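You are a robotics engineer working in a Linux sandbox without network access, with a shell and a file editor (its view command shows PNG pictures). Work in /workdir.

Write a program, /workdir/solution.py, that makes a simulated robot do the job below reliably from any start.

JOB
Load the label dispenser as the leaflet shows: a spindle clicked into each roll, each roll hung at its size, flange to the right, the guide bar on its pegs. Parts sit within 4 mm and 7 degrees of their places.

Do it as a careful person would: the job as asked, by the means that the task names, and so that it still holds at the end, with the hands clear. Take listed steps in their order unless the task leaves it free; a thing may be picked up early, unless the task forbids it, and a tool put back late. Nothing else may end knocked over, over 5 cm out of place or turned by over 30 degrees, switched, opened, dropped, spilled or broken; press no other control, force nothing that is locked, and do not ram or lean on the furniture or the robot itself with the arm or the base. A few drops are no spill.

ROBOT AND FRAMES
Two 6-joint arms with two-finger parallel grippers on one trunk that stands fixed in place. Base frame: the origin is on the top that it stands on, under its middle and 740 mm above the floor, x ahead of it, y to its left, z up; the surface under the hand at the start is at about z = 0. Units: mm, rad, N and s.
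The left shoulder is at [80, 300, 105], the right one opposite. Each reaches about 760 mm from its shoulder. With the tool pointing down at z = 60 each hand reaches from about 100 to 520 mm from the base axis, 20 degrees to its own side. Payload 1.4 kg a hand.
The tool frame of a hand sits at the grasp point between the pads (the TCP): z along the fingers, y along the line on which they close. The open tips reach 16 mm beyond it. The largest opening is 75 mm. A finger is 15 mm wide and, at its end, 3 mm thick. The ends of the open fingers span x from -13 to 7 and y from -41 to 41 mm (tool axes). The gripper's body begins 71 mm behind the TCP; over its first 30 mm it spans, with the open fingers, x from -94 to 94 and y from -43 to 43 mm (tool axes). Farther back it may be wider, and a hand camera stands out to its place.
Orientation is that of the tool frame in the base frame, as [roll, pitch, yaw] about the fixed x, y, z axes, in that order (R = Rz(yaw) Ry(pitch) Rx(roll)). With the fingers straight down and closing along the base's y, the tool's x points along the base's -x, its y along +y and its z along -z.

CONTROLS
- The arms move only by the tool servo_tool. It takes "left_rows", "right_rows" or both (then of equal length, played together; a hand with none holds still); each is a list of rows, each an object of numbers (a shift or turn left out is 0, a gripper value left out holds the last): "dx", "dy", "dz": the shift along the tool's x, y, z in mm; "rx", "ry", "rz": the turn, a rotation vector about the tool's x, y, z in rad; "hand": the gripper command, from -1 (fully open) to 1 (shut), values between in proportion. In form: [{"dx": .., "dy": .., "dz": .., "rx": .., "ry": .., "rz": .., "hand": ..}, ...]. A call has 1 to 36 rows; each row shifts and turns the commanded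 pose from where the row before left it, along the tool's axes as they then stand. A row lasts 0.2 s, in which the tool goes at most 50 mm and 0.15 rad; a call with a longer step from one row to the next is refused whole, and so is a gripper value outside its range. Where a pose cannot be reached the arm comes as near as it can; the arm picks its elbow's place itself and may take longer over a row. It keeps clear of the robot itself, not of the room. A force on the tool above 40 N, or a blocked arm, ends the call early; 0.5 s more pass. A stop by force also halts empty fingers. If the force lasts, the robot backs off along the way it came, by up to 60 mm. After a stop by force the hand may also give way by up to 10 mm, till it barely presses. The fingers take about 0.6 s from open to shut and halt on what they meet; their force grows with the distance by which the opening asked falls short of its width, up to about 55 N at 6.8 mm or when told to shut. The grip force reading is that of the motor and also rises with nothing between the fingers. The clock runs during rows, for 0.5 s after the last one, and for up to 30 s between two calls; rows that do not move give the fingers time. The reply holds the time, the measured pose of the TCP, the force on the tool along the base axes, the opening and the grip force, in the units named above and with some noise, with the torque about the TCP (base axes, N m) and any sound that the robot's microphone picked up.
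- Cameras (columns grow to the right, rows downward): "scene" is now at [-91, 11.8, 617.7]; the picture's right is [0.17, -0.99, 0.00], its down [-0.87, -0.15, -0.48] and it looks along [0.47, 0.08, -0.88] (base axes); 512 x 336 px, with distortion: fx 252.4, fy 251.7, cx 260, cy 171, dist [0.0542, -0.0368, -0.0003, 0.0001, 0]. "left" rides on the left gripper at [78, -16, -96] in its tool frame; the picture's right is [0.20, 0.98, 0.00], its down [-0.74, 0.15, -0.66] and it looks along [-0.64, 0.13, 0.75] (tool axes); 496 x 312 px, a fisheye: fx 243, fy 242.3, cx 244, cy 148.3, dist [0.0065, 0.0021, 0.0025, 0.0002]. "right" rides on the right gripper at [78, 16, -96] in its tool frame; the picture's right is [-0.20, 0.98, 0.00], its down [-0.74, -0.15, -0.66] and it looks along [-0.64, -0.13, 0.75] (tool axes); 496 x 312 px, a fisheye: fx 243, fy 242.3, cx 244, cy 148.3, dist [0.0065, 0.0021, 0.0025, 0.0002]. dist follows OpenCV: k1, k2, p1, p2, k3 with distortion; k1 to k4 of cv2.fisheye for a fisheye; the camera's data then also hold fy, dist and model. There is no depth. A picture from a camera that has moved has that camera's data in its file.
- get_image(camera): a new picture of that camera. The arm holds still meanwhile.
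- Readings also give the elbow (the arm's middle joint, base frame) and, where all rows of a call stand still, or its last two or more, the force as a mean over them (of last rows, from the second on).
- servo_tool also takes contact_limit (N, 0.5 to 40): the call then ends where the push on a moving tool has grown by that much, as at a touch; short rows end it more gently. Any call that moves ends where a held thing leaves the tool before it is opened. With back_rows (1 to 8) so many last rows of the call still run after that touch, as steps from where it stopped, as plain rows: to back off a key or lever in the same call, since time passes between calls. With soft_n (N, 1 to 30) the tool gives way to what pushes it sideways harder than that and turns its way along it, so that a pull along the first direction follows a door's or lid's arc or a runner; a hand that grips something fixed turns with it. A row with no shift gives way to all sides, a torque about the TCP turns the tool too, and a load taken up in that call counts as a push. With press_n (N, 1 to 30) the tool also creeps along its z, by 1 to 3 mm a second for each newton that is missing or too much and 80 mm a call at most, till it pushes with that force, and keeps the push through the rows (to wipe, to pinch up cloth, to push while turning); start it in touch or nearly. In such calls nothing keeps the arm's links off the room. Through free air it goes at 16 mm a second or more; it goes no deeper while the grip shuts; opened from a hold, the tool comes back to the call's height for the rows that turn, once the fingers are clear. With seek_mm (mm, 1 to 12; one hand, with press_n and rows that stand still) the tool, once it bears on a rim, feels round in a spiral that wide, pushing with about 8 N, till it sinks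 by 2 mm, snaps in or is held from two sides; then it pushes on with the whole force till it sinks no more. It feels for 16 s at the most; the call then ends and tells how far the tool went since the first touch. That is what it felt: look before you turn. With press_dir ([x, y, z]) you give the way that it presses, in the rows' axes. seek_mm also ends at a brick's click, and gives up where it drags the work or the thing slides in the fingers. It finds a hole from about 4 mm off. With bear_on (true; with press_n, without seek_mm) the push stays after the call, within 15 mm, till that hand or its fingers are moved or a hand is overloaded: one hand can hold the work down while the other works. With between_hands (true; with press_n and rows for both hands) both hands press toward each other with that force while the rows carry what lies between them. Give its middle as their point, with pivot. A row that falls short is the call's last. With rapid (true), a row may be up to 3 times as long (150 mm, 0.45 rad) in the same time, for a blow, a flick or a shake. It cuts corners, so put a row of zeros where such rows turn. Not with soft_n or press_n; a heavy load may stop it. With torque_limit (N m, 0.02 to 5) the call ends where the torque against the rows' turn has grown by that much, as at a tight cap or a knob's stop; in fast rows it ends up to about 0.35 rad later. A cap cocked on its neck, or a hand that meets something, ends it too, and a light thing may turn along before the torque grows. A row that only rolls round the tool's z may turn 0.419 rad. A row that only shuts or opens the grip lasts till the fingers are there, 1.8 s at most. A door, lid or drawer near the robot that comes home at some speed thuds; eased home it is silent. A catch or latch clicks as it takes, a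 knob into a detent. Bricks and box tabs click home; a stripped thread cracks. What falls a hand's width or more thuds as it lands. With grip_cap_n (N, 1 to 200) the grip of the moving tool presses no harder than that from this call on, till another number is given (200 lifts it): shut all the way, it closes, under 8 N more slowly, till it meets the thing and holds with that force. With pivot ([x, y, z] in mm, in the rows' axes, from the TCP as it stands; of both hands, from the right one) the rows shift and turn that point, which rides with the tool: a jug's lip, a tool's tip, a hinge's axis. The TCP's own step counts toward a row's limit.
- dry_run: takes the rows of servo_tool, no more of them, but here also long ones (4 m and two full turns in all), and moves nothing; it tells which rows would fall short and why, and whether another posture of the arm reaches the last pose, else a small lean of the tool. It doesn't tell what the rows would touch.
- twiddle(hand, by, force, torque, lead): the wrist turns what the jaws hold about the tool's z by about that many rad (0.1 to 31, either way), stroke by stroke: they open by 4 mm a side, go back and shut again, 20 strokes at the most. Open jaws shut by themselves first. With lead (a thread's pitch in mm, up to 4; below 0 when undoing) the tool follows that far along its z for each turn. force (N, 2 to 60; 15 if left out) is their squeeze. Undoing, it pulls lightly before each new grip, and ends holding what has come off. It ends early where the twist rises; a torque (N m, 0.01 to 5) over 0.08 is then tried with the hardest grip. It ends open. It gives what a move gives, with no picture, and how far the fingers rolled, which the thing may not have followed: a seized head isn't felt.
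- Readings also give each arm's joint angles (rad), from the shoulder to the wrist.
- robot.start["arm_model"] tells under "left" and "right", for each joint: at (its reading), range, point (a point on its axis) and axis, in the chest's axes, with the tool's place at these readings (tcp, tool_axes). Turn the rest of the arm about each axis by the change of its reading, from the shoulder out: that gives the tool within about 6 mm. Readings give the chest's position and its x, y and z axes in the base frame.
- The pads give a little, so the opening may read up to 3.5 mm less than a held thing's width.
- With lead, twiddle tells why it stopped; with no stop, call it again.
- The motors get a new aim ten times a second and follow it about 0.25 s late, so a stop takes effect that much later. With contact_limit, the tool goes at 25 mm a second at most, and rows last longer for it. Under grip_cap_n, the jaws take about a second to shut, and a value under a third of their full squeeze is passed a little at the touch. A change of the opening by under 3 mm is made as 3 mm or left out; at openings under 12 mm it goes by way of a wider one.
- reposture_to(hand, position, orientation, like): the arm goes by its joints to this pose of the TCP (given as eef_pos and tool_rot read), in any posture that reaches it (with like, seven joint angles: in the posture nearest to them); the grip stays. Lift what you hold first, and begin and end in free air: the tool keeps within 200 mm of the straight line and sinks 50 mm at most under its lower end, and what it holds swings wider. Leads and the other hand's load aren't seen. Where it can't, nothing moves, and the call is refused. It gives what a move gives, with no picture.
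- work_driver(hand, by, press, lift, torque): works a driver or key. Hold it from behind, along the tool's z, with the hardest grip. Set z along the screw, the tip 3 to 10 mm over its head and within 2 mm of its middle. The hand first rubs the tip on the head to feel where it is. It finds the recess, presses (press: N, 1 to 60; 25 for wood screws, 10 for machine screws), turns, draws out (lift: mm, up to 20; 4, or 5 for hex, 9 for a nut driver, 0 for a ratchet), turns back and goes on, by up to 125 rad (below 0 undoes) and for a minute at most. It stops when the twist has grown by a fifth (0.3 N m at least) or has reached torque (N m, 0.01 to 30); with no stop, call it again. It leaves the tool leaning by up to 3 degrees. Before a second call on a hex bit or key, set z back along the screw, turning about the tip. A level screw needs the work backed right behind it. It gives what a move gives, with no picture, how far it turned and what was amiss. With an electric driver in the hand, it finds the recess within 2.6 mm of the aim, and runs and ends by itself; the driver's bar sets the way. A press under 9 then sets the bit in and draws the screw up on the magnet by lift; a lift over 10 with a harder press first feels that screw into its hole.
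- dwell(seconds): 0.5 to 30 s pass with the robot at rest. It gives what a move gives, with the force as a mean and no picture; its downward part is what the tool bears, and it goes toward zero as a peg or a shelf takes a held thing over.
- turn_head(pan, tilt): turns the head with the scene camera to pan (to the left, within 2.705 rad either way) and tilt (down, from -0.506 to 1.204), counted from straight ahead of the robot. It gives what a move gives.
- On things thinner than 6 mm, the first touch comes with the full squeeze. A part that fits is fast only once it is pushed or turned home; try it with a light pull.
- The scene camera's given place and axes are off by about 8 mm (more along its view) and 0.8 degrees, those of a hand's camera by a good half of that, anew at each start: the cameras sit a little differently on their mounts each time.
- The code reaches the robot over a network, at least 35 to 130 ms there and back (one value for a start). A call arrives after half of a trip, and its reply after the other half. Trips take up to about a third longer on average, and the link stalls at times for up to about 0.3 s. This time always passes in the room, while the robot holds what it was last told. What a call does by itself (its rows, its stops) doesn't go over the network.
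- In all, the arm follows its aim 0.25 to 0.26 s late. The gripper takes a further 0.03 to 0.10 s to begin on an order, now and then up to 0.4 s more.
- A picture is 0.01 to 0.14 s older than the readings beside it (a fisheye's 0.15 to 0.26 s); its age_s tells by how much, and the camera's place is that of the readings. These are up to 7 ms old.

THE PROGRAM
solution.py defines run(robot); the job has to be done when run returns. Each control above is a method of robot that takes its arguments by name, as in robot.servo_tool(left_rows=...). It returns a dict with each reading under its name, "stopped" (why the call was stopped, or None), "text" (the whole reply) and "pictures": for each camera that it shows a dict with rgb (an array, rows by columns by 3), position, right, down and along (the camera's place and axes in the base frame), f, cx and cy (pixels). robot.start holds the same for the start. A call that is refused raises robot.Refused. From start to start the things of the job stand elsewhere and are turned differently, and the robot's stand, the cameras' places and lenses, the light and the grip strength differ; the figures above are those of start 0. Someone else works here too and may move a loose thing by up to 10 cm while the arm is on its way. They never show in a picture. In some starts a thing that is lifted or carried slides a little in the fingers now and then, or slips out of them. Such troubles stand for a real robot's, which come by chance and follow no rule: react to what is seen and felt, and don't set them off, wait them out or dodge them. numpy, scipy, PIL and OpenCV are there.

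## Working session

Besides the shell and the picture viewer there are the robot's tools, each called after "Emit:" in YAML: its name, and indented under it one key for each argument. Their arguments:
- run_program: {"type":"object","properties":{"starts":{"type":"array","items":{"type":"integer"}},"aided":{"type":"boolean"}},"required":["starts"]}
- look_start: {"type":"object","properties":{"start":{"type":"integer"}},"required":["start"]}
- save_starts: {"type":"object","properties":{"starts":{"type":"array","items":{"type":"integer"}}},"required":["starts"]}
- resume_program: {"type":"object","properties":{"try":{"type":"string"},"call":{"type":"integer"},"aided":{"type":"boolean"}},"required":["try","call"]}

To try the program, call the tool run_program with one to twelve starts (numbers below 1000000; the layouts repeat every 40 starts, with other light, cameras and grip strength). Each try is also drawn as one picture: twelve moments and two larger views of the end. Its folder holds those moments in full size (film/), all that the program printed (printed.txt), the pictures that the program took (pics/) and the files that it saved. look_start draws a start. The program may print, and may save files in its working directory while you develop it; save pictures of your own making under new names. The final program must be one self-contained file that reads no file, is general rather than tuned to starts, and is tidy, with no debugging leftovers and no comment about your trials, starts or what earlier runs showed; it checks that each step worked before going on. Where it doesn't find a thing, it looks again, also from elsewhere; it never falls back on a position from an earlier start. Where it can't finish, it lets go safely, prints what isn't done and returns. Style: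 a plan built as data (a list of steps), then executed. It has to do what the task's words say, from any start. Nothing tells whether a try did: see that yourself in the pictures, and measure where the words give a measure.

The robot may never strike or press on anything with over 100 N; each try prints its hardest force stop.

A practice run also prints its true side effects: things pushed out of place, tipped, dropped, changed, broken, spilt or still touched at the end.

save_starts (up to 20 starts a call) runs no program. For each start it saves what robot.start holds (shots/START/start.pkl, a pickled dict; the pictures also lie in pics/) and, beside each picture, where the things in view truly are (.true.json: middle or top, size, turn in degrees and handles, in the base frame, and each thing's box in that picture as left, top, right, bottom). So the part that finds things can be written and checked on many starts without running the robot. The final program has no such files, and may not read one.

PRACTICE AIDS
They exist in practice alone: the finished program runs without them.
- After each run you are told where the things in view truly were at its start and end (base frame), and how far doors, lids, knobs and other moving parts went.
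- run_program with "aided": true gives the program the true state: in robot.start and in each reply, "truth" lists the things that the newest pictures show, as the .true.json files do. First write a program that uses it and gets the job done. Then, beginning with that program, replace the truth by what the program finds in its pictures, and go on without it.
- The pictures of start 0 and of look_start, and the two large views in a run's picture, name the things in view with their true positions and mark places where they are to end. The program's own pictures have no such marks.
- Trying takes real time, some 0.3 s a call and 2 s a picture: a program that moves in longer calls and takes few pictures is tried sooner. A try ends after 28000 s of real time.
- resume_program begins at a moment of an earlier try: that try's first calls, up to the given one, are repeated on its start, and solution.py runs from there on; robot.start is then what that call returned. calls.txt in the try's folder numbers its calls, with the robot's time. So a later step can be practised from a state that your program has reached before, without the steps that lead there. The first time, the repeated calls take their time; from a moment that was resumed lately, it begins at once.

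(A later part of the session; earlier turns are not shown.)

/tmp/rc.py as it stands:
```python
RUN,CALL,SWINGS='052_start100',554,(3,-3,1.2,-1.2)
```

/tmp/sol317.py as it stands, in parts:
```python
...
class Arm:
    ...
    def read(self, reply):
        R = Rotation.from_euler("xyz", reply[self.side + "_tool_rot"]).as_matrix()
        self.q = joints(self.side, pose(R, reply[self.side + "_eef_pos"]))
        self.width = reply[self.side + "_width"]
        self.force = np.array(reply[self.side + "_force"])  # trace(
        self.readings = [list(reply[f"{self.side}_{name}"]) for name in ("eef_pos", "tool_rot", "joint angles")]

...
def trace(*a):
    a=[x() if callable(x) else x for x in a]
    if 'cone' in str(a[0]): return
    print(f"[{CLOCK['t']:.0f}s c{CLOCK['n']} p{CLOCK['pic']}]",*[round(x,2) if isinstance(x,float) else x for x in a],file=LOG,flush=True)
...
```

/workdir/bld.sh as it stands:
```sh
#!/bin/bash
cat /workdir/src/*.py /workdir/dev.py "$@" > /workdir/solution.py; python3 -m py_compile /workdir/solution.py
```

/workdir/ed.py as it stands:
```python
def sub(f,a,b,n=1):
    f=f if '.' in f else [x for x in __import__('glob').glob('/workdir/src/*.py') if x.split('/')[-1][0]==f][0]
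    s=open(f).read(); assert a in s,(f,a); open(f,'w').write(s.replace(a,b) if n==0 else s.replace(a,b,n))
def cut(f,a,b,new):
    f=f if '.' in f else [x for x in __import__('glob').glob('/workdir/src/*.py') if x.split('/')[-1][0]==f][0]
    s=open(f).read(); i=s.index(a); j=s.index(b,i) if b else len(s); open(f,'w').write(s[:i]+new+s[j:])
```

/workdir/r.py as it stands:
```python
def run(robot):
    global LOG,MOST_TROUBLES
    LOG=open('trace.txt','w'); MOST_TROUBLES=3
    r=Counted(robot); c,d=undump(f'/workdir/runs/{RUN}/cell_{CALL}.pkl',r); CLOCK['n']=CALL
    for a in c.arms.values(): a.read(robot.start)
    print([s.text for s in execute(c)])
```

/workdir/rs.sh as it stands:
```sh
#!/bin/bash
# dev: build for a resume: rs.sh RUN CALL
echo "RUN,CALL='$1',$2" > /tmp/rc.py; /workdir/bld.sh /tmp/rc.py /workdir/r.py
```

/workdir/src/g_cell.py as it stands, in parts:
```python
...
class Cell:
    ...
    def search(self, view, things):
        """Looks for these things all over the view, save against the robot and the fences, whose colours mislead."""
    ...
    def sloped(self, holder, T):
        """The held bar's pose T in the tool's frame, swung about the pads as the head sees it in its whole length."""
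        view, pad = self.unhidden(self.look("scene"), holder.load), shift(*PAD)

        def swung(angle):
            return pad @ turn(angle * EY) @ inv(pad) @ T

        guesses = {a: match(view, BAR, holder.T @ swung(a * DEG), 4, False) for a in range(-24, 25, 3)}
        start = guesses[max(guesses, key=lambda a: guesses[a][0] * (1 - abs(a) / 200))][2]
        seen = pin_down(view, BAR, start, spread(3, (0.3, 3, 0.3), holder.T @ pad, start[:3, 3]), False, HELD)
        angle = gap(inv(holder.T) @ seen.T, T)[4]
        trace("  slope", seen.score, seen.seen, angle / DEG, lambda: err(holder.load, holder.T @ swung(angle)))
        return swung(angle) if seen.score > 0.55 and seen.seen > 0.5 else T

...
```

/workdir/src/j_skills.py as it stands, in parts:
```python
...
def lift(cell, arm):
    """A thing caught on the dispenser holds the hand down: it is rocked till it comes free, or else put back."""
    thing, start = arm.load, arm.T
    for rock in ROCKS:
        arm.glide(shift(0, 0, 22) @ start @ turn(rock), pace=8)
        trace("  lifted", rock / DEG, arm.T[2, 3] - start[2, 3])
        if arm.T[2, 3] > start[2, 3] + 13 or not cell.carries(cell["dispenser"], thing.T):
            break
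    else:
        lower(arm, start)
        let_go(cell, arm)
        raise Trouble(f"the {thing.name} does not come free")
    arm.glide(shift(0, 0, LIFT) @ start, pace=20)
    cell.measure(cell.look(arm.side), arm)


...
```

Emit:
run_program:
  starts: [130,131,132,133,134,135,136,137,138,139,140,141]
  aided: true

```text
start 130: the program ran to its end; ended at 892 s after 549 calls; force stops 0; side effects: none; picture: runs/066_start130/film.png
truly, at the start (base frame, mm): dispenser base middle [308.0, -78.0, 32.0], turned -90.0 degrees; label roll middle [244.0, 197.0, 28.0], turned -75.0 degrees; label roll middle [371.0, 171.0, 19.0], turned -48.0 degrees; label roll middle [142.0, 160.0, 28.0], turned 48.0 degrees; guide bar middle [191.0, -27.0, 6.0], turned -84.0 degrees; roll spindle middle [264.0, -362.0, 15.0], turned -93.0 degrees; roll spindle middle [361.0, -353.0, 15.0], turned -109.0 degrees; roll spindle middle [472.0, -316.0, 15.0], turned 19.0 degrees; spindle block middle [310.0, -250.0, 9.0], turned -90.0 degrees; cone holder middle [400.0, -422.0, 21.0], turned -90.0 degrees; cone holder middle [315.0, -422.0, 21.0], turned -90.0 degrees; loading block middle [244.0, 197.0, 9.0], turned -75.0 degrees; cone holder middle [230.0, -422.0, 21.0], turned -90.0 degrees; cone dish middle [399.0, -505.0, 6.0], turned -90.0 degrees; cone dish middle [307.0, -505.0, 6.0], turned -90.0 degrees; label dispenser leaflet middle [574.0, -50.0, 133.0], turned -90.0 degrees
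truly, at the end (base frame, mm): dispenser base middle [308.0, -78.0, 32.0], turned -90.0 degrees; label roll middle [320.0, -5.0, 52.0], turned -180.0 degrees; label roll middle [320.0, -77.0, 52.0], turned 1.0 degrees; label roll middle [320.0, -150.0, 52.0], turned -180.0 degrees; guide bar middle [280.0, -77.0, 21.0], turned 90.0 degrees; roll spindle middle [320.0, -79.0, 52.0], turned 1.0 degrees; roll spindle middle [320.0, -151.0, 52.0], turned 0.0 degrees; roll spindle middle [320.0, -6.0, 52.0], turned 0.0 degrees
The dispenser is loaded.

start 131: the program ran to its end; ended at 936 s after 599 calls; force stops 0; side effects: none; picture: runs/066_start131/film.png
truly, at the start (base frame, mm): dispenser base middle [274.0, 23.0, 32.0], turned -96.0 degrees; label roll middle [363.0, 322.0, 24.0], turned -80.0 degrees; label roll middle [405.0, 218.0, 10.0], turned -73.0 degrees; label roll middle [210.0, 329.0, 22.0], turned 140.0 degrees; guide bar middle [107.0, 63.0, 6.0], turned 91.0 degrees; roll spindle middle [226.0, -147.0, 28.0], turned 89.0 degrees; roll spindle middle [379.0, -245.0, 15.0], turned -178.0 degrees; roll spindle middle [386.0, -149.0, 28.0], turned 89.0 degrees; cone holder middle [400.0, -322.0, 21.0], turned -90.0 degrees; cone holder middle [315.0, -322.0, 21.0], turned -90.0 degrees; loading block middle [300.0, 281.0, 9.0], turned -91.0 degrees; cone dish middle [399.0, -405.0, 6.0], turned -90.0 degrees; cone dish middle [307.0, -405.0, 6.0], turned -90.0 degrees; cone holder middle [230.0, -322.0, 21.0], turned -90.0 degrees; spindle block middle [306.0, -148.0, 9.0], turned -91.0 degrees; cone dish middle [215.0, -405.0, 6.0], turned -90.0 degrees
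truly, at the end (base frame, mm): dispenser base middle [274.0, 23.0, 32.0], turned -96.0 degrees; label roll middle [295.0, 96.0, 52.0], turned 174.0 degrees; label roll middle [286.0, 24.0, 52.0], turned 174.0 degrees; label roll middle [279.0, -49.0, 52.0], turned 174.0 degrees; guide bar middle [247.0, 26.0, 21.0], turned -96.0 degrees; roll spindle middle [294.0, 94.0, 52.0], turned 174.0 degrees; roll spindle middle [279.0, -51.0, 52.0], turned -6.0 degrees; roll spindle middle [286.0, 22.0, 52.0], turned 174.0 degrees
The dispenser is loaded.

start 132: the program ran to its end; ended at 964 s after 612 calls; force stops 0; side effects: none; picture: runs/066_start132/film.png
truly, at the start (base frame, mm): dispenser base middle [294.0, -43.0, 32.0], turned -89.0 degrees; label roll middle [311.0, 209.0, 19.0], turned 151.0 degrees; label roll middle [429.0, 234.0, 10.0], turned 24.0 degrees; label roll middle [222.0, 238.0, 10.0], turned 23.0 degrees; guide bar middle [170.0, -44.0, 6.0], turned -71.0 degrees; roll spindle middle [223.0, -263.0, 28.0], turned 86.0 degrees; roll spindle middle [303.0, -269.0, 28.0], turned 86.0 degrees; roll spindle middle [388.0, -41.0, 15.0], turned 148.0 degrees; spindle block middle [303.0, -269.0, 9.0], turned -94.0 degrees; cone holder middle [400.0, -422.0, 21.0], turned -90.0 degrees; cone holder middle [315.0, -422.0, 21.0], turned -90.0 degrees; loading block middle [302.0, 149.0, 9.0], turned -88.0 degrees; cone holder middle [230.0, -422.0, 21.0], turned -90.0 degrees; cone dish middle [399.0, -505.0, 6.0], turned -90.0 degrees; cone dish middle [307.0, -505.0, 6.0], turned -90.0 degrees; label dispenser leaflet middle [546.0, -45.0, 133.0], turned -91.0 degrees
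truly, at the end (base frame, mm): dispenser base middle [294.0, -43.0, 32.0], turned -89.0 degrees; label roll middle [304.0, 31.0, 52.0], turned -178.0 degrees; label roll middle [307.0, -42.0, 52.0], turned 1.0 degrees; label roll middle [308.0, -112.0, 52.0], turned -179.0 degrees; guide bar middle [267.0, -43.0, 21.0], turned -88.0 degrees; roll spindle middle [308.0, -114.0, 52.0], turned 1.0 degrees; roll spindle middle [307.0, -43.0, 52.0], turned -179.0 degrees; roll spindle middle [304.0, 30.0, 52.0], turned 1.0 degrees
The dispenser is loaded.

start 133: the program ran to its end; ended at 934 s after 580 calls; force stops 0; side effects: none; picture: runs/066_start133/film.png
truly, at the start (base frame, mm): dispenser base middle [288.0, 50.0, 32.0], turned -90.0 degrees; label roll middle [319.0, 296.0, 28.0], turned -105.0 degrees; label roll middle [404.0, 168.0, 10.0], turned 162.0 degrees; label roll middle [240.0, 298.0, 28.0], turned 71.0 degrees; guide bar middle [110.0, 94.0, 6.0], turned -111.0 degrees; roll spindle middle [151.0, -117.0, 28.0], turned 89.0 degrees; roll spindle middle [378.0, -233.0, 15.0], turned -77.0 degrees; roll spindle middle [407.0, -113.0, 15.0], turned 10.0 degrees; cone holder middle [400.0, -322.0, 21.0], turned -90.0 degrees; loading block middle [319.0, 296.0, 9.0], turned -105.0 degrees; cone holder middle [315.0, -322.0, 21.0], turned -90.0 degrees; cone dish middle [399.0, -405.0, 6.0], turned -90.0 degrees; cone dish middle [307.0, -405.0, 6.0], turned -90.0 degrees; cone holder middle [230.0, -322.0, 21.0], turned -90.0 degrees; cone dish middle [215.0, -405.0, 6.0], turned -90.0 degrees; spindle block middle [231.0, -118.0, 9.0], turned -91.0 degrees
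truly, at the end (base frame, mm): dispenser base middle [287.0, 50.0, 32.0], turned -90.0 degrees; label roll middle [299.0, 124.0, 52.0], turned 0.0 degrees; label roll middle [300.0, 52.0, 52.0], turned 180.0 degrees; label roll middle [299.0, -19.0, 52.0], turned 180.0 degrees; guide bar middle [260.0, 50.0, 21.0], turned -90.0 degrees; roll spindle middle [300.0, 51.0, 52.0], turned 180.0 degrees; roll spindle middle [299.0, -21.0, 52.0], turned 0.0 degrees; roll spindle middle [299.0, 122.0, 52.0], turned -180.0 degrees
The dispenser is loaded.

start 134: the program ran to its end; ended at 1015 s after 637 calls; force stops 0; side effects: none; picture: runs/066_start134/film.png
truly, at the start (base frame, mm): dispenser base middle [276.0, -80.0, 32.0], turned -94.0 degrees; label roll middle [211.0, 113.0, 28.0], turned 175.0 degrees; label roll middle [387.0, 241.0, 10.0], turned 38.0 degrees; label roll middle [253.0, 236.0, 10.0], turned -45.0 degrees; guide bar middle [139.0, -58.0, 6.0], turned -112.0 degrees; roll spindle middle [196.0, -279.0, 28.0], turned 91.0 degrees; roll spindle middle [276.0, -278.0, 28.0], turned 91.0 degrees; roll spindle middle [418.0, -54.0, 15.0], turned 28.0 degrees; cone holder middle [400.0, -422.0, 21.0], turned -90.0 degrees; spindle block middle [276.0, -278.0, 9.0], turned -89.0 degrees; cone holder middle [315.0, -422.0, 21.0], turned -90.0 degrees; cone holder middle [230.0, -422.0, 21.0], turned -90.0 degrees; cone dish middle [399.0, -505.0, 6.0], turned -90.0 degrees; loading block middle [245.0, 136.0, 9.0], turned -85.0 degrees; cone dish middle [307.0, -505.0, 6.0], turned -90.0 degrees; cone dish middle [215.0, -505.0, 6.0], turned -90.0 degrees
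truly, at the end (base frame, mm): dispenser base middle [276.0, -80.0, 32.0], turned -94.0 degrees; label roll middle [293.0, -7.0, 52.0], turned -4.0 degrees; label roll middle [288.0, -79.0, 52.0], turned -4.0 degrees; label roll middle [285.0, -150.0, 52.0], turned 176.0 degrees; guide bar middle [248.0, -78.0, 21.0], turned -94.0 degrees; roll spindle middle [285.0, -151.0, 52.0], turned -4.0 degrees; roll spindle middle [288.0, -81.0, 52.0], turned -4.0 degrees; roll spindle middle [293.0, -8.0, 52.0], turned -4.0 degrees
lay roll L on the loading block: the black roll is not between the fingers
The dispenser is loaded.

start 135: the program ran to its end; ended at 970 s after 625 calls; force stops 0; side effects: none; picture: runs/066_start135/film.png
truly, at the start (base frame, mm): dispenser base middle [280.0, 38.0, 32.0], turned -93.0 degrees; label roll middle [296.0, 340.0, 10.0], turned -148.0 degrees; label roll middle [356.0, 225.0, 28.0], turned -36.0 degrees; label roll middle [220.0, 227.0, 28.0], turned 39.0 degrees; guide bar middle [130.0, 6.0, 6.0], turned -89.0 degrees; roll spindle middle [147.0, -200.0, 28.0], turned 105.0 degrees; roll spindle middle [225.0, -180.0, 28.0], turned 105.0 degrees; roll spindle middle [421.0, -3.0, 15.0], turned -28.0 degrees; cone holder middle [400.0, -322.0, 21.0], turned -90.0 degrees; cone holder middle [315.0, -322.0, 21.0], turned -90.0 degrees; loading block middle [313.0, 248.0, 9.0], turned -93.0 degrees; cone dish middle [399.0, -405.0, 6.0], turned -90.0 degrees; cone dish middle [307.0, -405.0, 6.0], turned -90.0 degrees; cone holder middle [230.0, -322.0, 21.0], turned -90.0 degrees; spindle block middle [225.0, -180.0, 9.0], turned -75.0 degrees; cone dish middle [215.0, -405.0, 6.0], turned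 -90.0 degrees
truly, at the end (base frame, mm): dispenser base middle [280.0, 38.0, 32.0], turned -93.0 degrees; label roll middle [295.0, 111.0, 52.0], turned -3.0 degrees; label roll middle [292.0, 40.0, 52.0], turned -3.0 degrees; label roll middle [289.0, -32.0, 52.0], turned 177.0 degrees; guide bar middle [252.0, 40.0, 21.0], turned -93.0 degrees; roll spindle middle [289.0, -34.0, 52.0], turned -3.0 degrees; roll spindle middle [292.0, 38.0, 52.0], turned -3.0 degrees; roll spindle middle [295.0, 110.0, 52.0], turned 177.0 degrees
The dispenser is loaded.

start 136: the program ran to its end; ended at 893 s after 595 calls; force stops 0; side effects: none; picture: runs/066_start136/film.png
truly, at the start (base frame, mm): dispenser base middle [288.0, -50.0, 32.0], turned -90.0 degrees; label roll middle [331.0, 136.0, 28.0], turned 16.0 degrees; label roll middle [384.0, 236.0, 10.0], turned 159.0 degrees; label roll middle [216.0, 243.0, 10.0], turned -54.0 degrees; guide bar middle [113.0, -51.0, 6.0], turned 85.0 degrees; roll spindle middle [222.0, -250.0, 28.0], turned 83.0 degrees; roll spindle middle [301.0, -260.0, 28.0], turned 83.0 degrees; roll spindle middle [416.0, -158.0, 15.0], turned -4.0 degrees; spindle block middle [301.0, -260.0, 9.0], turned -97.0 degrees; cone holder middle [400.0, -422.0, 21.0], turned -90.0 degrees; cone holder middle [315.0, -422.0, 21.0], turned -90.0 degrees; loading block middle [276.0, 148.0, 9.0], turned -91.0 degrees; cone holder middle [230.0, -422.0, 21.0], turned -90.0 degrees; cone dish middle [399.0, -505.0, 6.0], turned -90.0 degrees; cone dish middle [307.0, -505.0, 6.0], turned -90.0 degrees; label dispenser leaflet middle [561.0, -54.0, 133.0], turned -91.0 degrees
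truly, at the end (base frame, mm): dispenser base middle [288.0, -50.0, 32.0], turned -90.0 degrees; label roll middle [301.0, 23.0, 52.0], turned 180.0 degrees; label roll middle [300.0, -49.0, 52.0], turned 0.0 degrees; label roll middle [300.0, -121.0, 52.0], turned 180.0 degrees; guide bar middle [260.0, -49.0, 21.0], turned 90.0 degrees; roll spindle middle [300.0, -51.0, 52.0], turned 180.0 degrees; roll spindle middle [300.0, -122.0, 52.0], turned 0.0 degrees; roll spindle middle [300.0, 21.0, 52.0], turned 180.0 degrees
The dispenser is loaded.

start 137: the program ran to its end; ended at 890 s after 573 calls; force stops 0; side effects: none; picture: runs/066_start137/film.png
truly, at the start (base frame, mm): dispenser base middle [288.0, -67.0, 32.0], turned -96.0 degrees; label roll middle [335.0, 115.0, 25.0], turned -92.0 degrees; label roll middle [416.0, 155.0, 28.0], turned -134.0 degrees; label roll middle [229.0, 176.0, 23.0], turned -122.0 degrees; guide bar middle [142.0, -60.0, 6.0], turned -97.0 degrees; roll spindle middle [165.0, -237.0, 28.0], turned 88.0 degrees; roll spindle middle [245.0, -240.0, 28.0], turned 88.0 degrees; roll spindle middle [415.0, -63.0, 15.0], turned -19.0 degrees; cone holder middle [400.0, -422.0, 21.0], turned -90.0 degrees; cone holder middle [315.0, -422.0, 21.0], turned -90.0 degrees; spindle block middle [245.0, -240.0, 9.0], turned -92.0 degrees; loading block middle [317.0, 152.0, 9.0], turned -76.0 degrees; cone holder middle [230.0, -422.0, 21.0], turned -90.0 degrees; cone dish middle [399.0, -505.0, 6.0], turned -90.0 degrees; cone dish middle [307.0, -505.0, 6.0], turned -90.0 degrees; cone dish middle [215.0, -505.0, 6.0], turned -90.0 degrees
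truly, at the end (base frame, mm): dispenser base middle [288.0, -67.0, 32.0], turned -96.0 degrees; label roll middle [307.0, 5.0, 52.0], turned 174.0 degrees; label roll middle [300.0, -67.0, 52.0], turned 174.0 degrees; label roll middle [293.0, -139.0, 52.0], turned -6.0 degrees; guide bar middle [261.0, -65.0, 21.0], turned -96.0 degrees; roll spindle middle [293.0, -141.0, 52.0], turned -6.0 degrees; roll spindle middle [300.0, -69.0, 52.0], turned -6.0 degrees; roll spindle middle [307.0, 3.0, 52.0], turned -6.0 degrees
The dispenser is loaded.

start 138: the program ran to its end; ended at 833 s after 532 calls; force stops 0; side effects: none; picture: runs/066_start138/film.png
truly, at the start (base frame, mm): dispenser base middle [338.0, -23.0, 32.0], turned 180.0 degrees; label roll middle [314.0, 354.0, 10.0], turned -16.0 degrees; label roll middle [409.0, 348.0, 10.0], turned 121.0 degrees; label roll middle [254.0, 235.0, 24.0], turned 128.0 degrees; guide bar middle [156.0, 65.0, 6.0], turned -84.0 degrees; roll spindle middle [240.0, -185.0, 28.0], turned 107.0 degrees; roll spindle middle [316.0, -161.0, 28.0], turned 107.0 degrees; roll spindle middle [393.0, -138.0, 28.0], turned 107.0 degrees; cone holder middle [400.0, -322.0, 21.0], turned -90.0 degrees; cone holder middle [315.0, -322.0, 21.0], turned -90.0 degrees; cone dish middle [399.0, -405.0, 6.0], turned -90.0 degrees; loading block middle [339.0, 165.0, 9.0], turned -106.0 degrees; cone dish middle [307.0, -405.0, 6.0], turned -90.0 degrees; spindle block middle [316.0, -161.0, 9.0], turned -73.0 degrees; cone holder middle [230.0, -322.0, 21.0], turned -90.0 degrees; cone dish middle [215.0, -405.0, 6.0], turned -90.0 degrees
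truly, at the end (base frame, mm): dispenser base middle [338.0, -23.0, 32.0], turned 180.0 degrees; label roll middle [411.0, -36.0, 52.0], turned 89.0 degrees; label roll middle [339.0, -36.0, 52.0], turned -91.0 degrees; label roll middle [269.0, -35.0, 52.0], turned 89.0 degrees; guide bar middle [339.0, 4.0, 21.0], turned 180.0 degrees; roll spindle middle [267.0, -35.0, 52.0], turned 89.0 degrees; roll spindle middle [338.0, -36.0, 52.0], turned 89.0 degrees; roll spindle middle [409.0, -36.0, 52.0], turned 90.0 degrees
The dispenser is loaded.

start 139: the program ran to its end; ended at 927 s after 605 calls; force stops 0; side effects: none; picture: runs/066_start139/film.png
truly, at the start (base frame, mm): dispenser base middle [281.0, 40.0, 32.0], turned -94.0 degrees; label roll middle [290.0, 252.0, 28.0], turned -67.0 degrees; label roll middle [404.0, 113.0, 10.0], turned -111.0 degrees; label roll middle [189.0, 329.0, 28.0], turned -22.0 degrees; guide bar middle [168.0, -40.0, 6.0], turned -80.0 degrees; roll spindle middle [153.0, -242.0, 15.0], turned -86.0 degrees; roll spindle middle [236.0, -222.0, 15.0], turned -161.0 degrees; roll spindle middle [411.0, -143.0, 28.0], turned 90.0 degrees; cone holder middle [400.0, -322.0, 21.0], turned -90.0 degrees; cone holder middle [315.0, -322.0, 21.0], turned -90.0 degrees; cone dish middle [399.0, -405.0, 6.0], turned -90.0 degrees; loading block middle [257.0, 287.0, 9.0], turned -122.0 degrees; cone dish middle [307.0, -405.0, 6.0], turned -90.0 degrees; cone holder middle [230.0, -322.0, 21.0], turned -90.0 degrees; spindle block middle [331.0, -144.0, 9.0], turned -90.0 degrees; label dispenser leaflet middle [567.0, 144.0, 133.0], turned -93.0 degrees
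truly, at the end (base frame, mm): dispenser base middle [281.0, 40.0, 32.0], turned -94.0 degrees; label roll middle [300.0, 112.0, 52.0], turned -5.0 degrees; label roll middle [294.0, 42.0, 52.0], turned -4.0 degrees; label roll middle [288.0, -30.0, 52.0], turned 176.0 degrees; guide bar middle [253.0, 41.0, 21.0], turned -95.0 degrees; roll spindle middle [288.0, -32.0, 52.0], turned -4.0 degrees; roll spindle middle [294.0, 40.0, 52.0], turned -4.0 degrees; roll spindle middle [300.0, 110.0, 52.0], turned -4.0 degrees
The dispenser is loaded.

start 140: the program ran to its end; ended at 951 s after 623 calls; force stops 0; side effects: none; picture: runs/066_start140/film.png
truly, at the start (base frame, mm): dispenser base middle [286.0, 40.0, 32.0], turned -85.0 degrees; label roll middle [327.0, 296.0, 28.0], turned 77.0 degrees; label roll middle [407.0, 123.0, 10.0], turned -12.0 degrees; label roll middle [160.0, 308.0, 24.0], turned -8.0 degrees; guide bar middle [175.0, 50.0, 6.0], turned -96.0 degrees; roll spindle middle [229.0, -252.0, 15.0], turned 180.0 degrees; roll spindle middle [258.0, -148.0, 28.0], turned 91.0 degrees; roll spindle middle [348.0, -207.0, 15.0], turned 77.0 degrees; cone holder middle [400.0, -322.0, 21.0], turned -90.0 degrees; cone holder middle [315.0, -322.0, 21.0], turned -90.0 degrees; cone dish middle [399.0, -405.0, 6.0], turned -90.0 degrees; cone dish middle [307.0, -405.0, 6.0], turned -90.0 degrees; loading block middle [248.0, 284.0, 9.0], turned -78.0 degrees; cone holder middle [230.0, -322.0, 21.0], turned -90.0 degrees; spindle block middle [258.0, -148.0, 9.0], turned -89.0 degrees; cone dish middle [215.0, -405.0, 6.0], turned -90.0 degrees
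truly, at the end (base frame, mm): dispenser base middle [286.0, 40.0, 32.0], turned -85.0 degrees; label roll middle [292.0, 115.0, 52.0], turned 5.0 degrees; label roll middle [299.0, 42.0, 52.0], turned -175.0 degrees; label roll middle [305.0, -28.0, 52.0], turned 5.0 degrees; guide bar middle [259.0, 38.0, 21.0], turned -85.0 degrees; roll spindle middle [305.0, -30.0, 52.0], turned 5.0 degrees; roll spindle middle [292.0, 113.0, 52.0], turned -175.0 degrees; roll spindle middle [299.0, 41.0, 52.0], turned 5.0 degrees
The dispenser is loaded.

start 141: the program ran to its end; ended at 1050 s after 623 calls; force stops 0; side effects: none; picture: runs/066_start141/film.png
truly, at the start (base frame, mm): dispenser base middle [312.0, 43.0, 32.0], turned -125.0 degrees; label roll middle [238.0, 288.0, 28.0], turned -101.0 degrees; label roll middle [316.0, 273.0, 28.0], turned -51.0 degrees; label roll middle [159.0, 302.0, 28.0], turned -1.0 degrees; guide bar middle [142.0, 93.0, 6.0], turned -82.0 degrees; roll spindle middle [130.0, -210.0, 15.0], turned -159.0 degrees; roll spindle middle [235.0, -229.0, 15.0], turned -133.0 degrees; roll spindle middle [368.0, -257.0, 15.0], turned 174.0 degrees; cone holder middle [400.0, -322.0, 21.0], turned -90.0 degrees; cone holder middle [315.0, -322.0, 21.0], turned -90.0 degrees; cone dish middle [399.0, -405.0, 6.0], turned -90.0 degrees; cone dish middle [307.0, -405.0, 6.0], turned -90.0 degrees; loading block middle [238.0, 288.0, 9.0], turned -101.0 degrees; cone holder middle [230.0, -322.0, 21.0], turned -90.0 degrees; spindle block middle [310.0, -150.0, 9.0], turned -90.0 degrees; cone dish middle [215.0, -405.0, 6.0], turned -90.0 degrees
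truly, at the end (base frame, mm): dispenser base middle [326.0, 16.0, 32.0], turned -125.0 degrees; label roll middle [379.0, 69.0, 52.0], turned 145.0 degrees; label roll middle [337.0, 9.0, 52.0], turned -35.0 degrees; label roll middle [296.0, -48.0, 52.0], turned 145.0 degrees; guide bar middle [304.0, 32.0, 21.0], turned 55.0 degrees; roll spindle middle [379.0, 68.0, 52.0], turned 145.0 degrees; roll spindle middle [336.0, 8.0, 52.0], turned 145.0 degrees; roll spindle middle [296.0, -49.0, 52.0], turned -36.0 degrees
The dispenser is loaded.
```

```bash
cd /workdir; python3 - <<'E'
import glob,re,numpy as np
for f in sorted(glob.glob('runs/066*/trace.txt')):
    L=open(f).read().split('\n'); out=[]
    for i,l in enumerate(L):
        if 'guide bar put' in l or 'guide bar take' in l or 'guide bar pass' in l: out.append('|'+l.split('guide bar')[1].split()[0])
        if ' slope ' in l:
            g=re.search(r'slope (\S+) (\S+) (\S+) err \[\s*(\S+)\s+(\S+)\s+(\S+?)\s*\]',l); h=re.search(r'err \[\s*(\S+)\s+(\S+)\s+(\S+?)\s*\]',L[i-1])
            out.append(f"[s{g[1]} v{g[2]} {h[3] if h else '?'}>{g[6]}]" if g else l)
    print(f[9:-10],' '.join(out))
    print('    lifts',[float(l.split()[-1]) for l in L if ' lifted ' in l], [re.search(r'\(np.float64\((-?\d\.\d)|, np.float64\((-?\d\.\d)',l)[2] for l in L if 'swept' in l])
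E
```

```text
start130 |take [s0.83 v0.43 0.7>1.] |put [s0.84 v0.85 -2.9>-2.6] [s0.78 v0.84 -2.4>-2.]
    lifts [17.69, 19.53, 17.96, 20.78, 14.11, 21.14, 21.06, 12.04, 17.29] ['-0.0', '0.2', '-0.3']
start131 |take [s0.8 v0.67 -1.8>-3.] |put [s0.87 v0.83 -3.4>-1.8] [s0.81 v0.85 -4.1>-2.1]
    lifts [18.68, 15.45, 21.47, 20.42, 15.06, 21.44, 20.97, 19.49, 20.03, 18.64] ['0.1', '0.4', '-0.1']
start132 |take [s0.83 v0.88 -1.3>-2.3] |put [s0.83 v0.85 -1.2>-1.3] [s0.79 v0.87 -1.5>-0.4] [s0.79 v0.88 -1.>-0.4]
    lifts [20.57, 15.85, 19.79, 17.13, 21.75, 19.86, 20.39, 21.29, 20.15, 21.51] ['-0.1', '0.3', '-0.4']
start133 |take [s0.82 v0.46 -1.5>-0.6] |pass>R [s0.76 v0.31 -0.7>-0.5] [s0.69 v0.1 -2.1>-22.9] |put [s0.85 v0.83 -1.7>-3.5] [s0.83 v0.81 -1.3>-2.3]
    lifts [18.45, 21.2, 19.44, 21.08, 19.54, 21.79, 19.45, 19.57, 21.06] ['-0.1', '0.0', '-0.5']
start134 |take [s0.83 v0.77 0.6>0.4] |put [s0.88 v0.44 0.>1.] [s0.81 v0.46 1.3>1.5]
    lifts [20.6, 20.79, 20.84, 16.88, 21.33, 19.63, 21.15, 20.85, 19.84, 22.21] ['-0.1', '1.1', '-1.4', '1.3', '-0.5']
start135 |take [s0.81 v0.44 0.6>1.3] |put [s0.9 v0.37 2.4>1.4] [s0.81 v0.38 1.>-0.2] [s0.86 v0.4 0.6>-2.] [s0.82 v0.37 1.>-1.5]
    lifts [20.74, 21.33, 19.0, 21.64, 19.95, 20.48, 19.56, 20.56, 24.93, 21.25, 16.6] ['0.2', '0.8', '-0.1']
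start136 |take [s0.83 v0.73 2.9>5.4] |put [s0.85 v0.38 2.7>2.6] [s0.76 v0.37 2.1>-0.]
    lifts [20.27, 18.98, 20.4, 19.41, 20.57, 20.23, 20.94, 21.19, 20.82, 19.02] ['-0.0', '0.4', '-0.6']
start137 |take [s0.84 v0.75 0.6>-0.1] |put [s0.89 v0.36 1.2>2.1] [s0.82 v0.41 1.3>-1.3]
    lifts [18.26, 19.21, 21.25, 18.95, 22.05, 20.39, 21.15, 16.32, 14.5, 18.31] ['-0.1', '0.2', '-0.5']
start138 |take [s0.8 v0.77 -1.7>-3.] |put [s0.0 v0.0 -1.1>-45.3] [s0.0 v0.0 -1.7>-45.9] [s0.0 v0.0 -0.2>39.2]
    lifts [22.46, 17.13, 20.59, 19.32, 21.06, 20.34, 22.54, 21.51, 22.08, 18.87] ['-0.2', '0.3', '-0.2']
start139 |take [s0.82 v0.84 -2.3>-2.4] |put [s0.85 v0.83 -1.7>-1.7] [s0.84 v0.83 -1.3>-1.5] [s0.84 v0.83 -1.2>-0.6]
    lifts [21.18, 14.8, 20.66, 18.03, 21.1, 22.79, 21.82, 21.54, 22.07] ['-0.0', '0.3', '-0.2']
start140 |take [s0.83 v0.89 0.3>-3.8] |put [s0.84 v0.87 -1.6>-0.6] [s0.79 v0.87 -1.7>-1.]
    lifts [21.61, 18.88, 20.94, 17.93, 19.66, 21.11, 24.44, 20.4, 21.16, 20.63] ['-0.0', '0.2', '-0.3']
start141 |take [s0.79 v0.77 0.5>-0.2] |put [s0.81 v0.85 -2.8>-0.7] [s0.82 v0.83 -2.5>0.6] [s0.83 v0.83 -2.1>1.1]
    lifts [19.44, 20.93, 17.22, 21.13, 21.08, 19.8, 21.35, 19.73] ['-0.0', '0.4', '-0.5']
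```

```bash
cd /workdir; cat > /tmp/e.py <<'E'
from ed import *
sub('g','seen.score > 0.55 and seen.seen > 0.5 else T','seen.score > 0.6 and seen.seen > 0.3 else T')
sub('j','start[2, 3] + 13 or','start[2, 3] + 11 or')
E
PYTHONPATH=/workdir python3 /tmp/e.py; ls runs/065_start100 | grep "cell_6[0-3]"; ./rs.sh 065_start100 611
```

```text
cell_608.pkl
cell_611.pkl
cell_628.pkl
```

Emit:
resume_program:
  try: "065_start100"
  call: 611
  aided: true

```text
start 100: the program ran to its end; ended at 1099 s after 138 calls; force stops 0; side effects: none; picture: runs/067_start100/film.png
truly, at the start (base frame, mm): dispenser base middle [286.0, 40.0, 32.0], turned -85.0 degrees; label roll middle [327.0, 296.0, 28.0], turned 77.0 degrees; label roll middle [407.0, 123.0, 10.0], turned -12.0 degrees; label roll middle [160.0, 308.0, 24.0], turned -8.0 degrees; guide bar middle [175.0, 50.0, 6.0], turned -96.0 degrees; roll spindle middle [229.0, -252.0, 15.0], turned 180.0 degrees; roll spindle middle [258.0, -148.0, 28.0], turned 91.0 degrees; roll spindle middle [348.0, -207.0, 15.0], turned 77.0 degrees; cone holder middle [400.0, -322.0, 21.0], turned -90.0 degrees; cone holder middle [315.0, -322.0, 21.0], turned -90.0 degrees; cone dish middle [399.0, -405.0, 6.0], turned -90.0 degrees; cone dish middle [307.0, -405.0, 6.0], turned -90.0 degrees; loading block middle [248.0, 284.0, 9.0], turned -78.0 degrees; cone holder middle [230.0, -322.0, 21.0], turned -90.0 degrees; spindle block middle [258.0, -148.0, 9.0], turned -89.0 degrees; cone dish middle [215.0, -405.0, 6.0], turned -90.0 degrees
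truly, at the end (base frame, mm): dispenser base middle [286.0, 44.0, 32.0], turned -87.0 degrees; label roll middle [294.0, 119.0, 52.0], turned 3.0 degrees; label roll middle [298.0, 46.0, 52.0], turned 3.0 degrees; label roll middle [302.0, -25.0, 52.0], turned 3.0 degrees; guide bar middle [258.0, 43.0, 21.0], turned 93.0 degrees; roll spindle middle [302.0, -26.0, 52.0], turned 3.0 degrees; roll spindle middle [294.0, 117.0, 52.0], turned -177.0 degrees; roll spindle middle [298.0, 44.0, 52.0], turned 3.0 degrees
[]
```

```bash
cd /workdir; cat $(ls -d runs/* | tail -1)/trace.txt | grep -v "==\|follow\| lower\|glide" | sed 's/np.float64//g' | cut -c1-130
```

```text
[0s c611 p0] guide bar take L w14z4t20x111 tilt20 c2.1
[898s c614 p614]   sight guide bar 0.91 [262.01  39.8   20.31] 0 err [-2.   1.8 -8.7] t4
[909s c624 p614]   shut left 13.3
[912s c625 p614]   lifted [0. 0. 0.] 18.84
[915s c628 p628]   in hand 0.84 [-0.9  -2.95  5.46  0.19 -2.49 -1.83] err [ 0.4 -0.7 16.6] t12
[916s c630 p630]   slope 0.81 0.82 -10.7 err [-0.5  3.1 -3.9] t12
[924s c632 p630]     ODD ["left hand out of reach, approached as far as the arm can: row 4 (row 4: the arm would meet the robot's 
[926s c634 p630]     ODD ["left hand out of reach, approached as far as the arm can: row 2 (row 2: the arm would meet the robot's 
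[928s c636 p630]     ODD ["left hand out of reach, approached as far as the arm can: row 2 (row 2: the arm would meet the robot's 
[932s c641 p641]   clings? 0.77 0.55
[938s c645 p645]   sight guide bar 0.89 [302.09 406.83   6.06] 0 err [1.1 1.8 0.1] t0
[938s c645 p645] guide bar take L w14z6t-30x-110 tilt30 c3.6
[950s c649 p649]   sight guide bar 0.82 [303.29 407.96   9.79] 1 err [2.3 3.  3.8] t0
[950s c650 p649]     ODD ["left hand would fall short: row 5 (row 5: the arm would meet the robot's body; short by 4.0 mm and 0.0 
[950s c650 p649]   balks
[950s c650 p649] guide bar take L w14z4t20x111 tilt20 c3.2
[958s c651 p649]     ODD ["left hand out of reach, approached as far as the arm can: row 33 (row 33: the arm would meet the robot'
[960s c654 p654]   sight guide bar 0.89 [304.48 409.85   9.8 ] 1 err [3.5 4.9 3.8] t0
[960s c655 p654]     ODD ["left hand would fall short: row 2, 3 (row 2: the arm would meet the robot's body; short by 21.0 mm and 
[960s c655 p654]   balks
[960s c655 p654] guide bar take L w14z3t0x108 tilt1 c1.2
[969s c658 p658]   sight guide bar 0.9 [303.22 405.69   9.04] 1 err [2.2 0.7 3. ] t0
[975s c663 p658]   shut left 13.3
[977s c664 p658]   lifted [0. 0. 0.] 16.53
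[980s c667 p667]   in hand 0.84 [ 0.16  0.93  0.23  0.25 -0.26  0.01] err [1.8 1.4 1.3] t0
[981s c669 p669]   slope 0.75 0.26 -1.5 err [ 2.   1.5 -1.5] t0
[981s c669 p669] guide bar pass>R w14z6t-30x-110 c3.3
[993s c674 p674]   in hand 0.84 [-0.07  1.04 -0.1   0.11  0.04  0.15] err [-3.  -1.  -1.9] t38
[994s c676 p676]   slope 0.91 0.41 0.18 err [-3.3 -0.9 -1.8] t38
[996s c678 p678]   pass 0.88 [ 0.04  3.12  1.09 -0.31 -1.41  0.62] [-0.63  3.09  0.64 -0.47 -1.12  0.11]
[1003s c684 p678]   shut right 13.3
[1008s c688 p688]   in hand 0.91 [-0.42 -0.35  0.58 -0.08  0.31  0.3 ] err [-0.4  1.8 -0.8] t38
[1009s c690 p690]   slope 0.89 0.44 -0.97 err [-1.5  2.3  0.5] t38
[1013s c691 p690] guide bar put R w14z5t-29x-111 tilt29 c2.8
[1018s c694 p694]   in hand 0.85 [-0.13 -0.49 -0.03  0.07  0.16  0.36] err [-2.1  1.4 -1.1] t2
[1019s c696 p696]   slope 0.86 0.84 0.91 err [-2.2  1.3 -3. ] t2
[1019s c696 p696]   sight dispenser 0.76 [295.87  45.28   0.02] 0 err [-2.4  0.6  0.1] t0
[1019s c696 p696] guide bar put R w14z5t-31x-110 tilt31 c3.5
[1020s c698 p698]   in hand 0.84 [-0.05 -0.48 -0.01  0.08  0.21  0.33] err [-1.9  1.3 -0.5] t2
[1022s c700 p700]   slope 0.87 0.84 0.76 err [-2.1  1.1 -2.3] t2
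[1022s c700 p700]   sight dispenser 0.75 [296.19  45.06   0.04] 0 err [-2.   0.4  0.1] t0
[1026s c705 p705]   in hand 0.85 [-0.2  -0.87  0.2   0.12  0.21  0.43] err [-1.1  1.5 -1.3] t2
[1028s c707 p707]   slope 0.84 0.83 0.65 err [-1.3  1.5 -2.5] t2
[1028s c707 p707]   sight dispenser 0.71 [296.    43.79   0.12] 1 err [-2.2 -0.8  0.2] t0
[1032s c712 p712]   in hand 0.83 [-0.08 -0.98 -0.1   0.23  0.2   0.46] err [-0.3  1.1 -0.6] t2
[1034s c714 p714]   slope 0.83 0.83 1.27 err [-0.4  1.  -3.1] t2
[1034s c714 p714]   sight dispenser 0.72 [296.71  43.61   0.59] 0 err [-1.5 -1.   0.7] t0
[1044s c723 p714]    peck [0. 0. 0.] -2.48
[1047s c724 p714]    swept (0, (-0.037970591023066304)) [-0.33  2.02 10.08]
[1050s c725 p714]    swept (1.6, (0.2943208502942967)) [1.19 1.05 9.66]
[1055s c726 p714]    swept (-1.6, (-0.26086387181086407)) [-1.34  2.08  9.73]
[1062s c732 p732]   clings? 0.65 0.58
[1065s c735 p735]   sight dispenser 0.73 [296.74  45.45  -0.1 ] 1 err [-1.5  1.1 -0. ] t0
[1065s c735 p735]   sight guide bar 0.66 [256.76  45.19  22.18] 1 err [-1.2  2.2  1.2] t0
[1078s c741 p741]   sight dispenser 0.71 [295.28  45.08   0.17] 0 err [-3.3  0.5  0.1] t0
[1078s c741 p741]   sight guide bar 0.89 [255.7   45.74  22.32] 0 err [-2.3  2.7  1.3] t0
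[1078s c741 p741]   sight white roll 0.64 [290.98 118.34  52.33] 91 err [-3.  -0.7  0.3] t90
[1078s c741 p741]   sight black roll 0.67 [295.    46.83  49.54] 90 err [-3.   0.8 -2.5] t90
[1078s c741 p741]   sight blue roll 0.81 [298.92 -24.53  51.34] 88 err [-3.1  0.5 -0.7] t90
[1083s c744 p744]   sight dispenser 0.72 [297.95  46.49  -0.23] 1 err [-0.9  1.9 -0.4] t0
[1083s c744 p744]   end 117.5 [ 25.62 130.21 206.08]
[1094s c748 p748]   sight dispenser 0.63 [296.82  45.03  -1.  ] 0 err [-1.9  0.4 -1.1] t0
[1094s c748 p748]   end 117.0 [  10.52 -113.94  149.91]
```

```bash
cd /workdir; rm -rf src_067; cp -r src src_067; python3 fin.py; wc -l solution.py; grep -c "trace\|truth" solution.py; head -30 solution.py; cat /tmp/m.py
```

```text
unused local chain step
unused local rectangle xs
unused local rectangle ys
unused local rectangle z
unused local flanks cosine
unused local outline eye
unused local lambda light
unused local lambda light
unused local lambda light
unused local lambda light
unused local lambda light
unused local lambda b
unused local lambda light
unused local lambda a
unused local lambda b
unused local match local
unused local spindle_solids z
unused local block_shape hole
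unused local dispenser_shape s
unused local finger side
unused local hand_limbs T
unused local hand_limbs width
unused local crowding near
unused local carried grip
unused local route breadth
unused local route tree
unused local yaws part
unused local lying but
unused local viewpoints self
unused local carries self
unused local find others
unused local catch T
unused local misses places
unused local calibrate toured
unused local ways_to_take chance
unused local offers self
unused local offers grip
unused local meeting costs
unused local ways_to_lay rests
unused local good_holes small
undefined set()
unused {'finger', 'run', 'roll_shape', 'SLOT_HEIGHT'}
attrs never read set()
methods unused {'__getitem__'}
long [] lines 2242
2242 solution.py
0
"""Loads the label dispenser: a spindle clicked into each roll, each roll hung at its size, the guide bar on its pegs.

PLAN, at the end of this file, lists the steps in the leaflet's order, each with a test of whether it is done. The
robot first learns how its joints and cameras err, by looking at the dispenser from many sides. From then on it finds
and measures things by fitting their shapes to its pictures: before it grasps them, in the hand, and once they are set
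down. Where one hand cannot bring a thing into the pose that it needs, it passes it to the other.
"""
import copy
import itertools
from collections import namedtuple
from contextlib import suppress
from functools import lru_cache

import cv2
import numpy as np
from scipy import ndimage
from scipy.linalg import block_diag
from scipy.optimize import least_squares
from scipy.spatial import ConvexHull
from scipy.spatial.transform import Rotation


class Trouble(Exception):
    """A step did not go as meant; the text says what was seen or felt."""


# ---------------------------------------------------------------- poses (mm, rad, 4 x 4 matrices)

DEG = np.pi / 180
EX, EY, EZ = np.eye(3)
import numpy as np
# start: dispenser(x,y,yaw), rolls(x,y,yaw)*3, bar(x,y,yaw), spindles(x,y)*3 -- true end poses as reported
D={300:((286,40,-85),[(292,114,-175),(299,42,-175),(305,-29,-175)],(259,38,-85),[(305,-31),(292,112),(300,40)]),
301:((287,27,-125),[(339,79,-35),(297,21,-35),(256,-38,-35)],(264,42,55),[(338,78),(296,19),(255,-39)]),
302:((295,47,-92),[(310,118,-2),(308,48,-2),(305,-24,178)],(268,48,-92),[(307,47),(305,-26),(310,116)]),
303:((284,68,-95),[(304,140,-5),(297,68,-5),(291,-2,-6)],(257,70,85),[(304,138),(291,-4),(296,67)]),
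304:((278,69,-90),[(290,143,-179),(290,72,1),(290,0,-180)],(250,69,90),[(290,141),(290,71),(290,-2)]),
305:((272,62,-89),[(283,137,1),(285,65,-179),(285,-8,1)],(244,62,-89),[(286,-9),(285,64),(283,135)]),
306:((318,-24,-87),[(327,50,3),(331,-21,-177),(334,-95,-177)],(291,-26,93),[(327,49),(331,-22),(334,-97)]),
307:((324,-52,-89),[(336,22,1),(336,-50,-179),(338,-121,-179)],(297,-53,-89),[(338,-123),(336,-52),(336,21)]),
308:((358,-40,-68),[(343,34,-158),(368,-33,22),(396,-101,22)],(333,-50,-69),[(369,-34),(343,32),(397,-103)]),
309:((295,23,-87),[(304,98,-177),(308,24,-177),(311,-46,-177)],(267,22,-87),[(311,-48),(308,23),(304,97)]),
310:((283,31,-85),[(289,106,-175),(296,34,5),(302,-37,-175)],(255,28,-85),[(302,-38),(296,32),(289,105)]),
311:((284,-31,-93),[(300,42,-3),(296,-30,177),(293,-104,176)],(256,-30,-93),[(296,-31),(293,-105),(300,40)])}
for s,(d,rolls,bar,sp) in D.items():
    a=np.radians(d[2]); R=np.array([[np.cos(a),np.sin(a)],[-np.sin(a),np.cos(a)]])
    loc=lambda p:R@(np.array(p[:2])-d[:2])-(0,12.5)
    ang=lambda y,o:abs((y-d[2]-o+90)%180-90)
    r=np.array([loc(p)-((k-1)*72,0) for k,p in enumerate(rolls)])
    S=sorted((loc(p) for p in sp),key=lambda p:p[0]); S=np.array([p-((k-1)*72,0) for k,p in enumerate(S)])
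    print(s,'roll along',r[:,0].round(1),'max',np.linalg.norm(r,axis=1).max().round(1),'| spindle max',np.linalg.norm(S,axis=1).max().round(1),'flange-side offset',(S-r)[:,0].round(1),'| bar',np.linalg.norm(loc(bar)-(0,-40)).round(1),'| deg',max([ang(p[2],90) for p in rolls]+[ang(bar[2],0)]))
```

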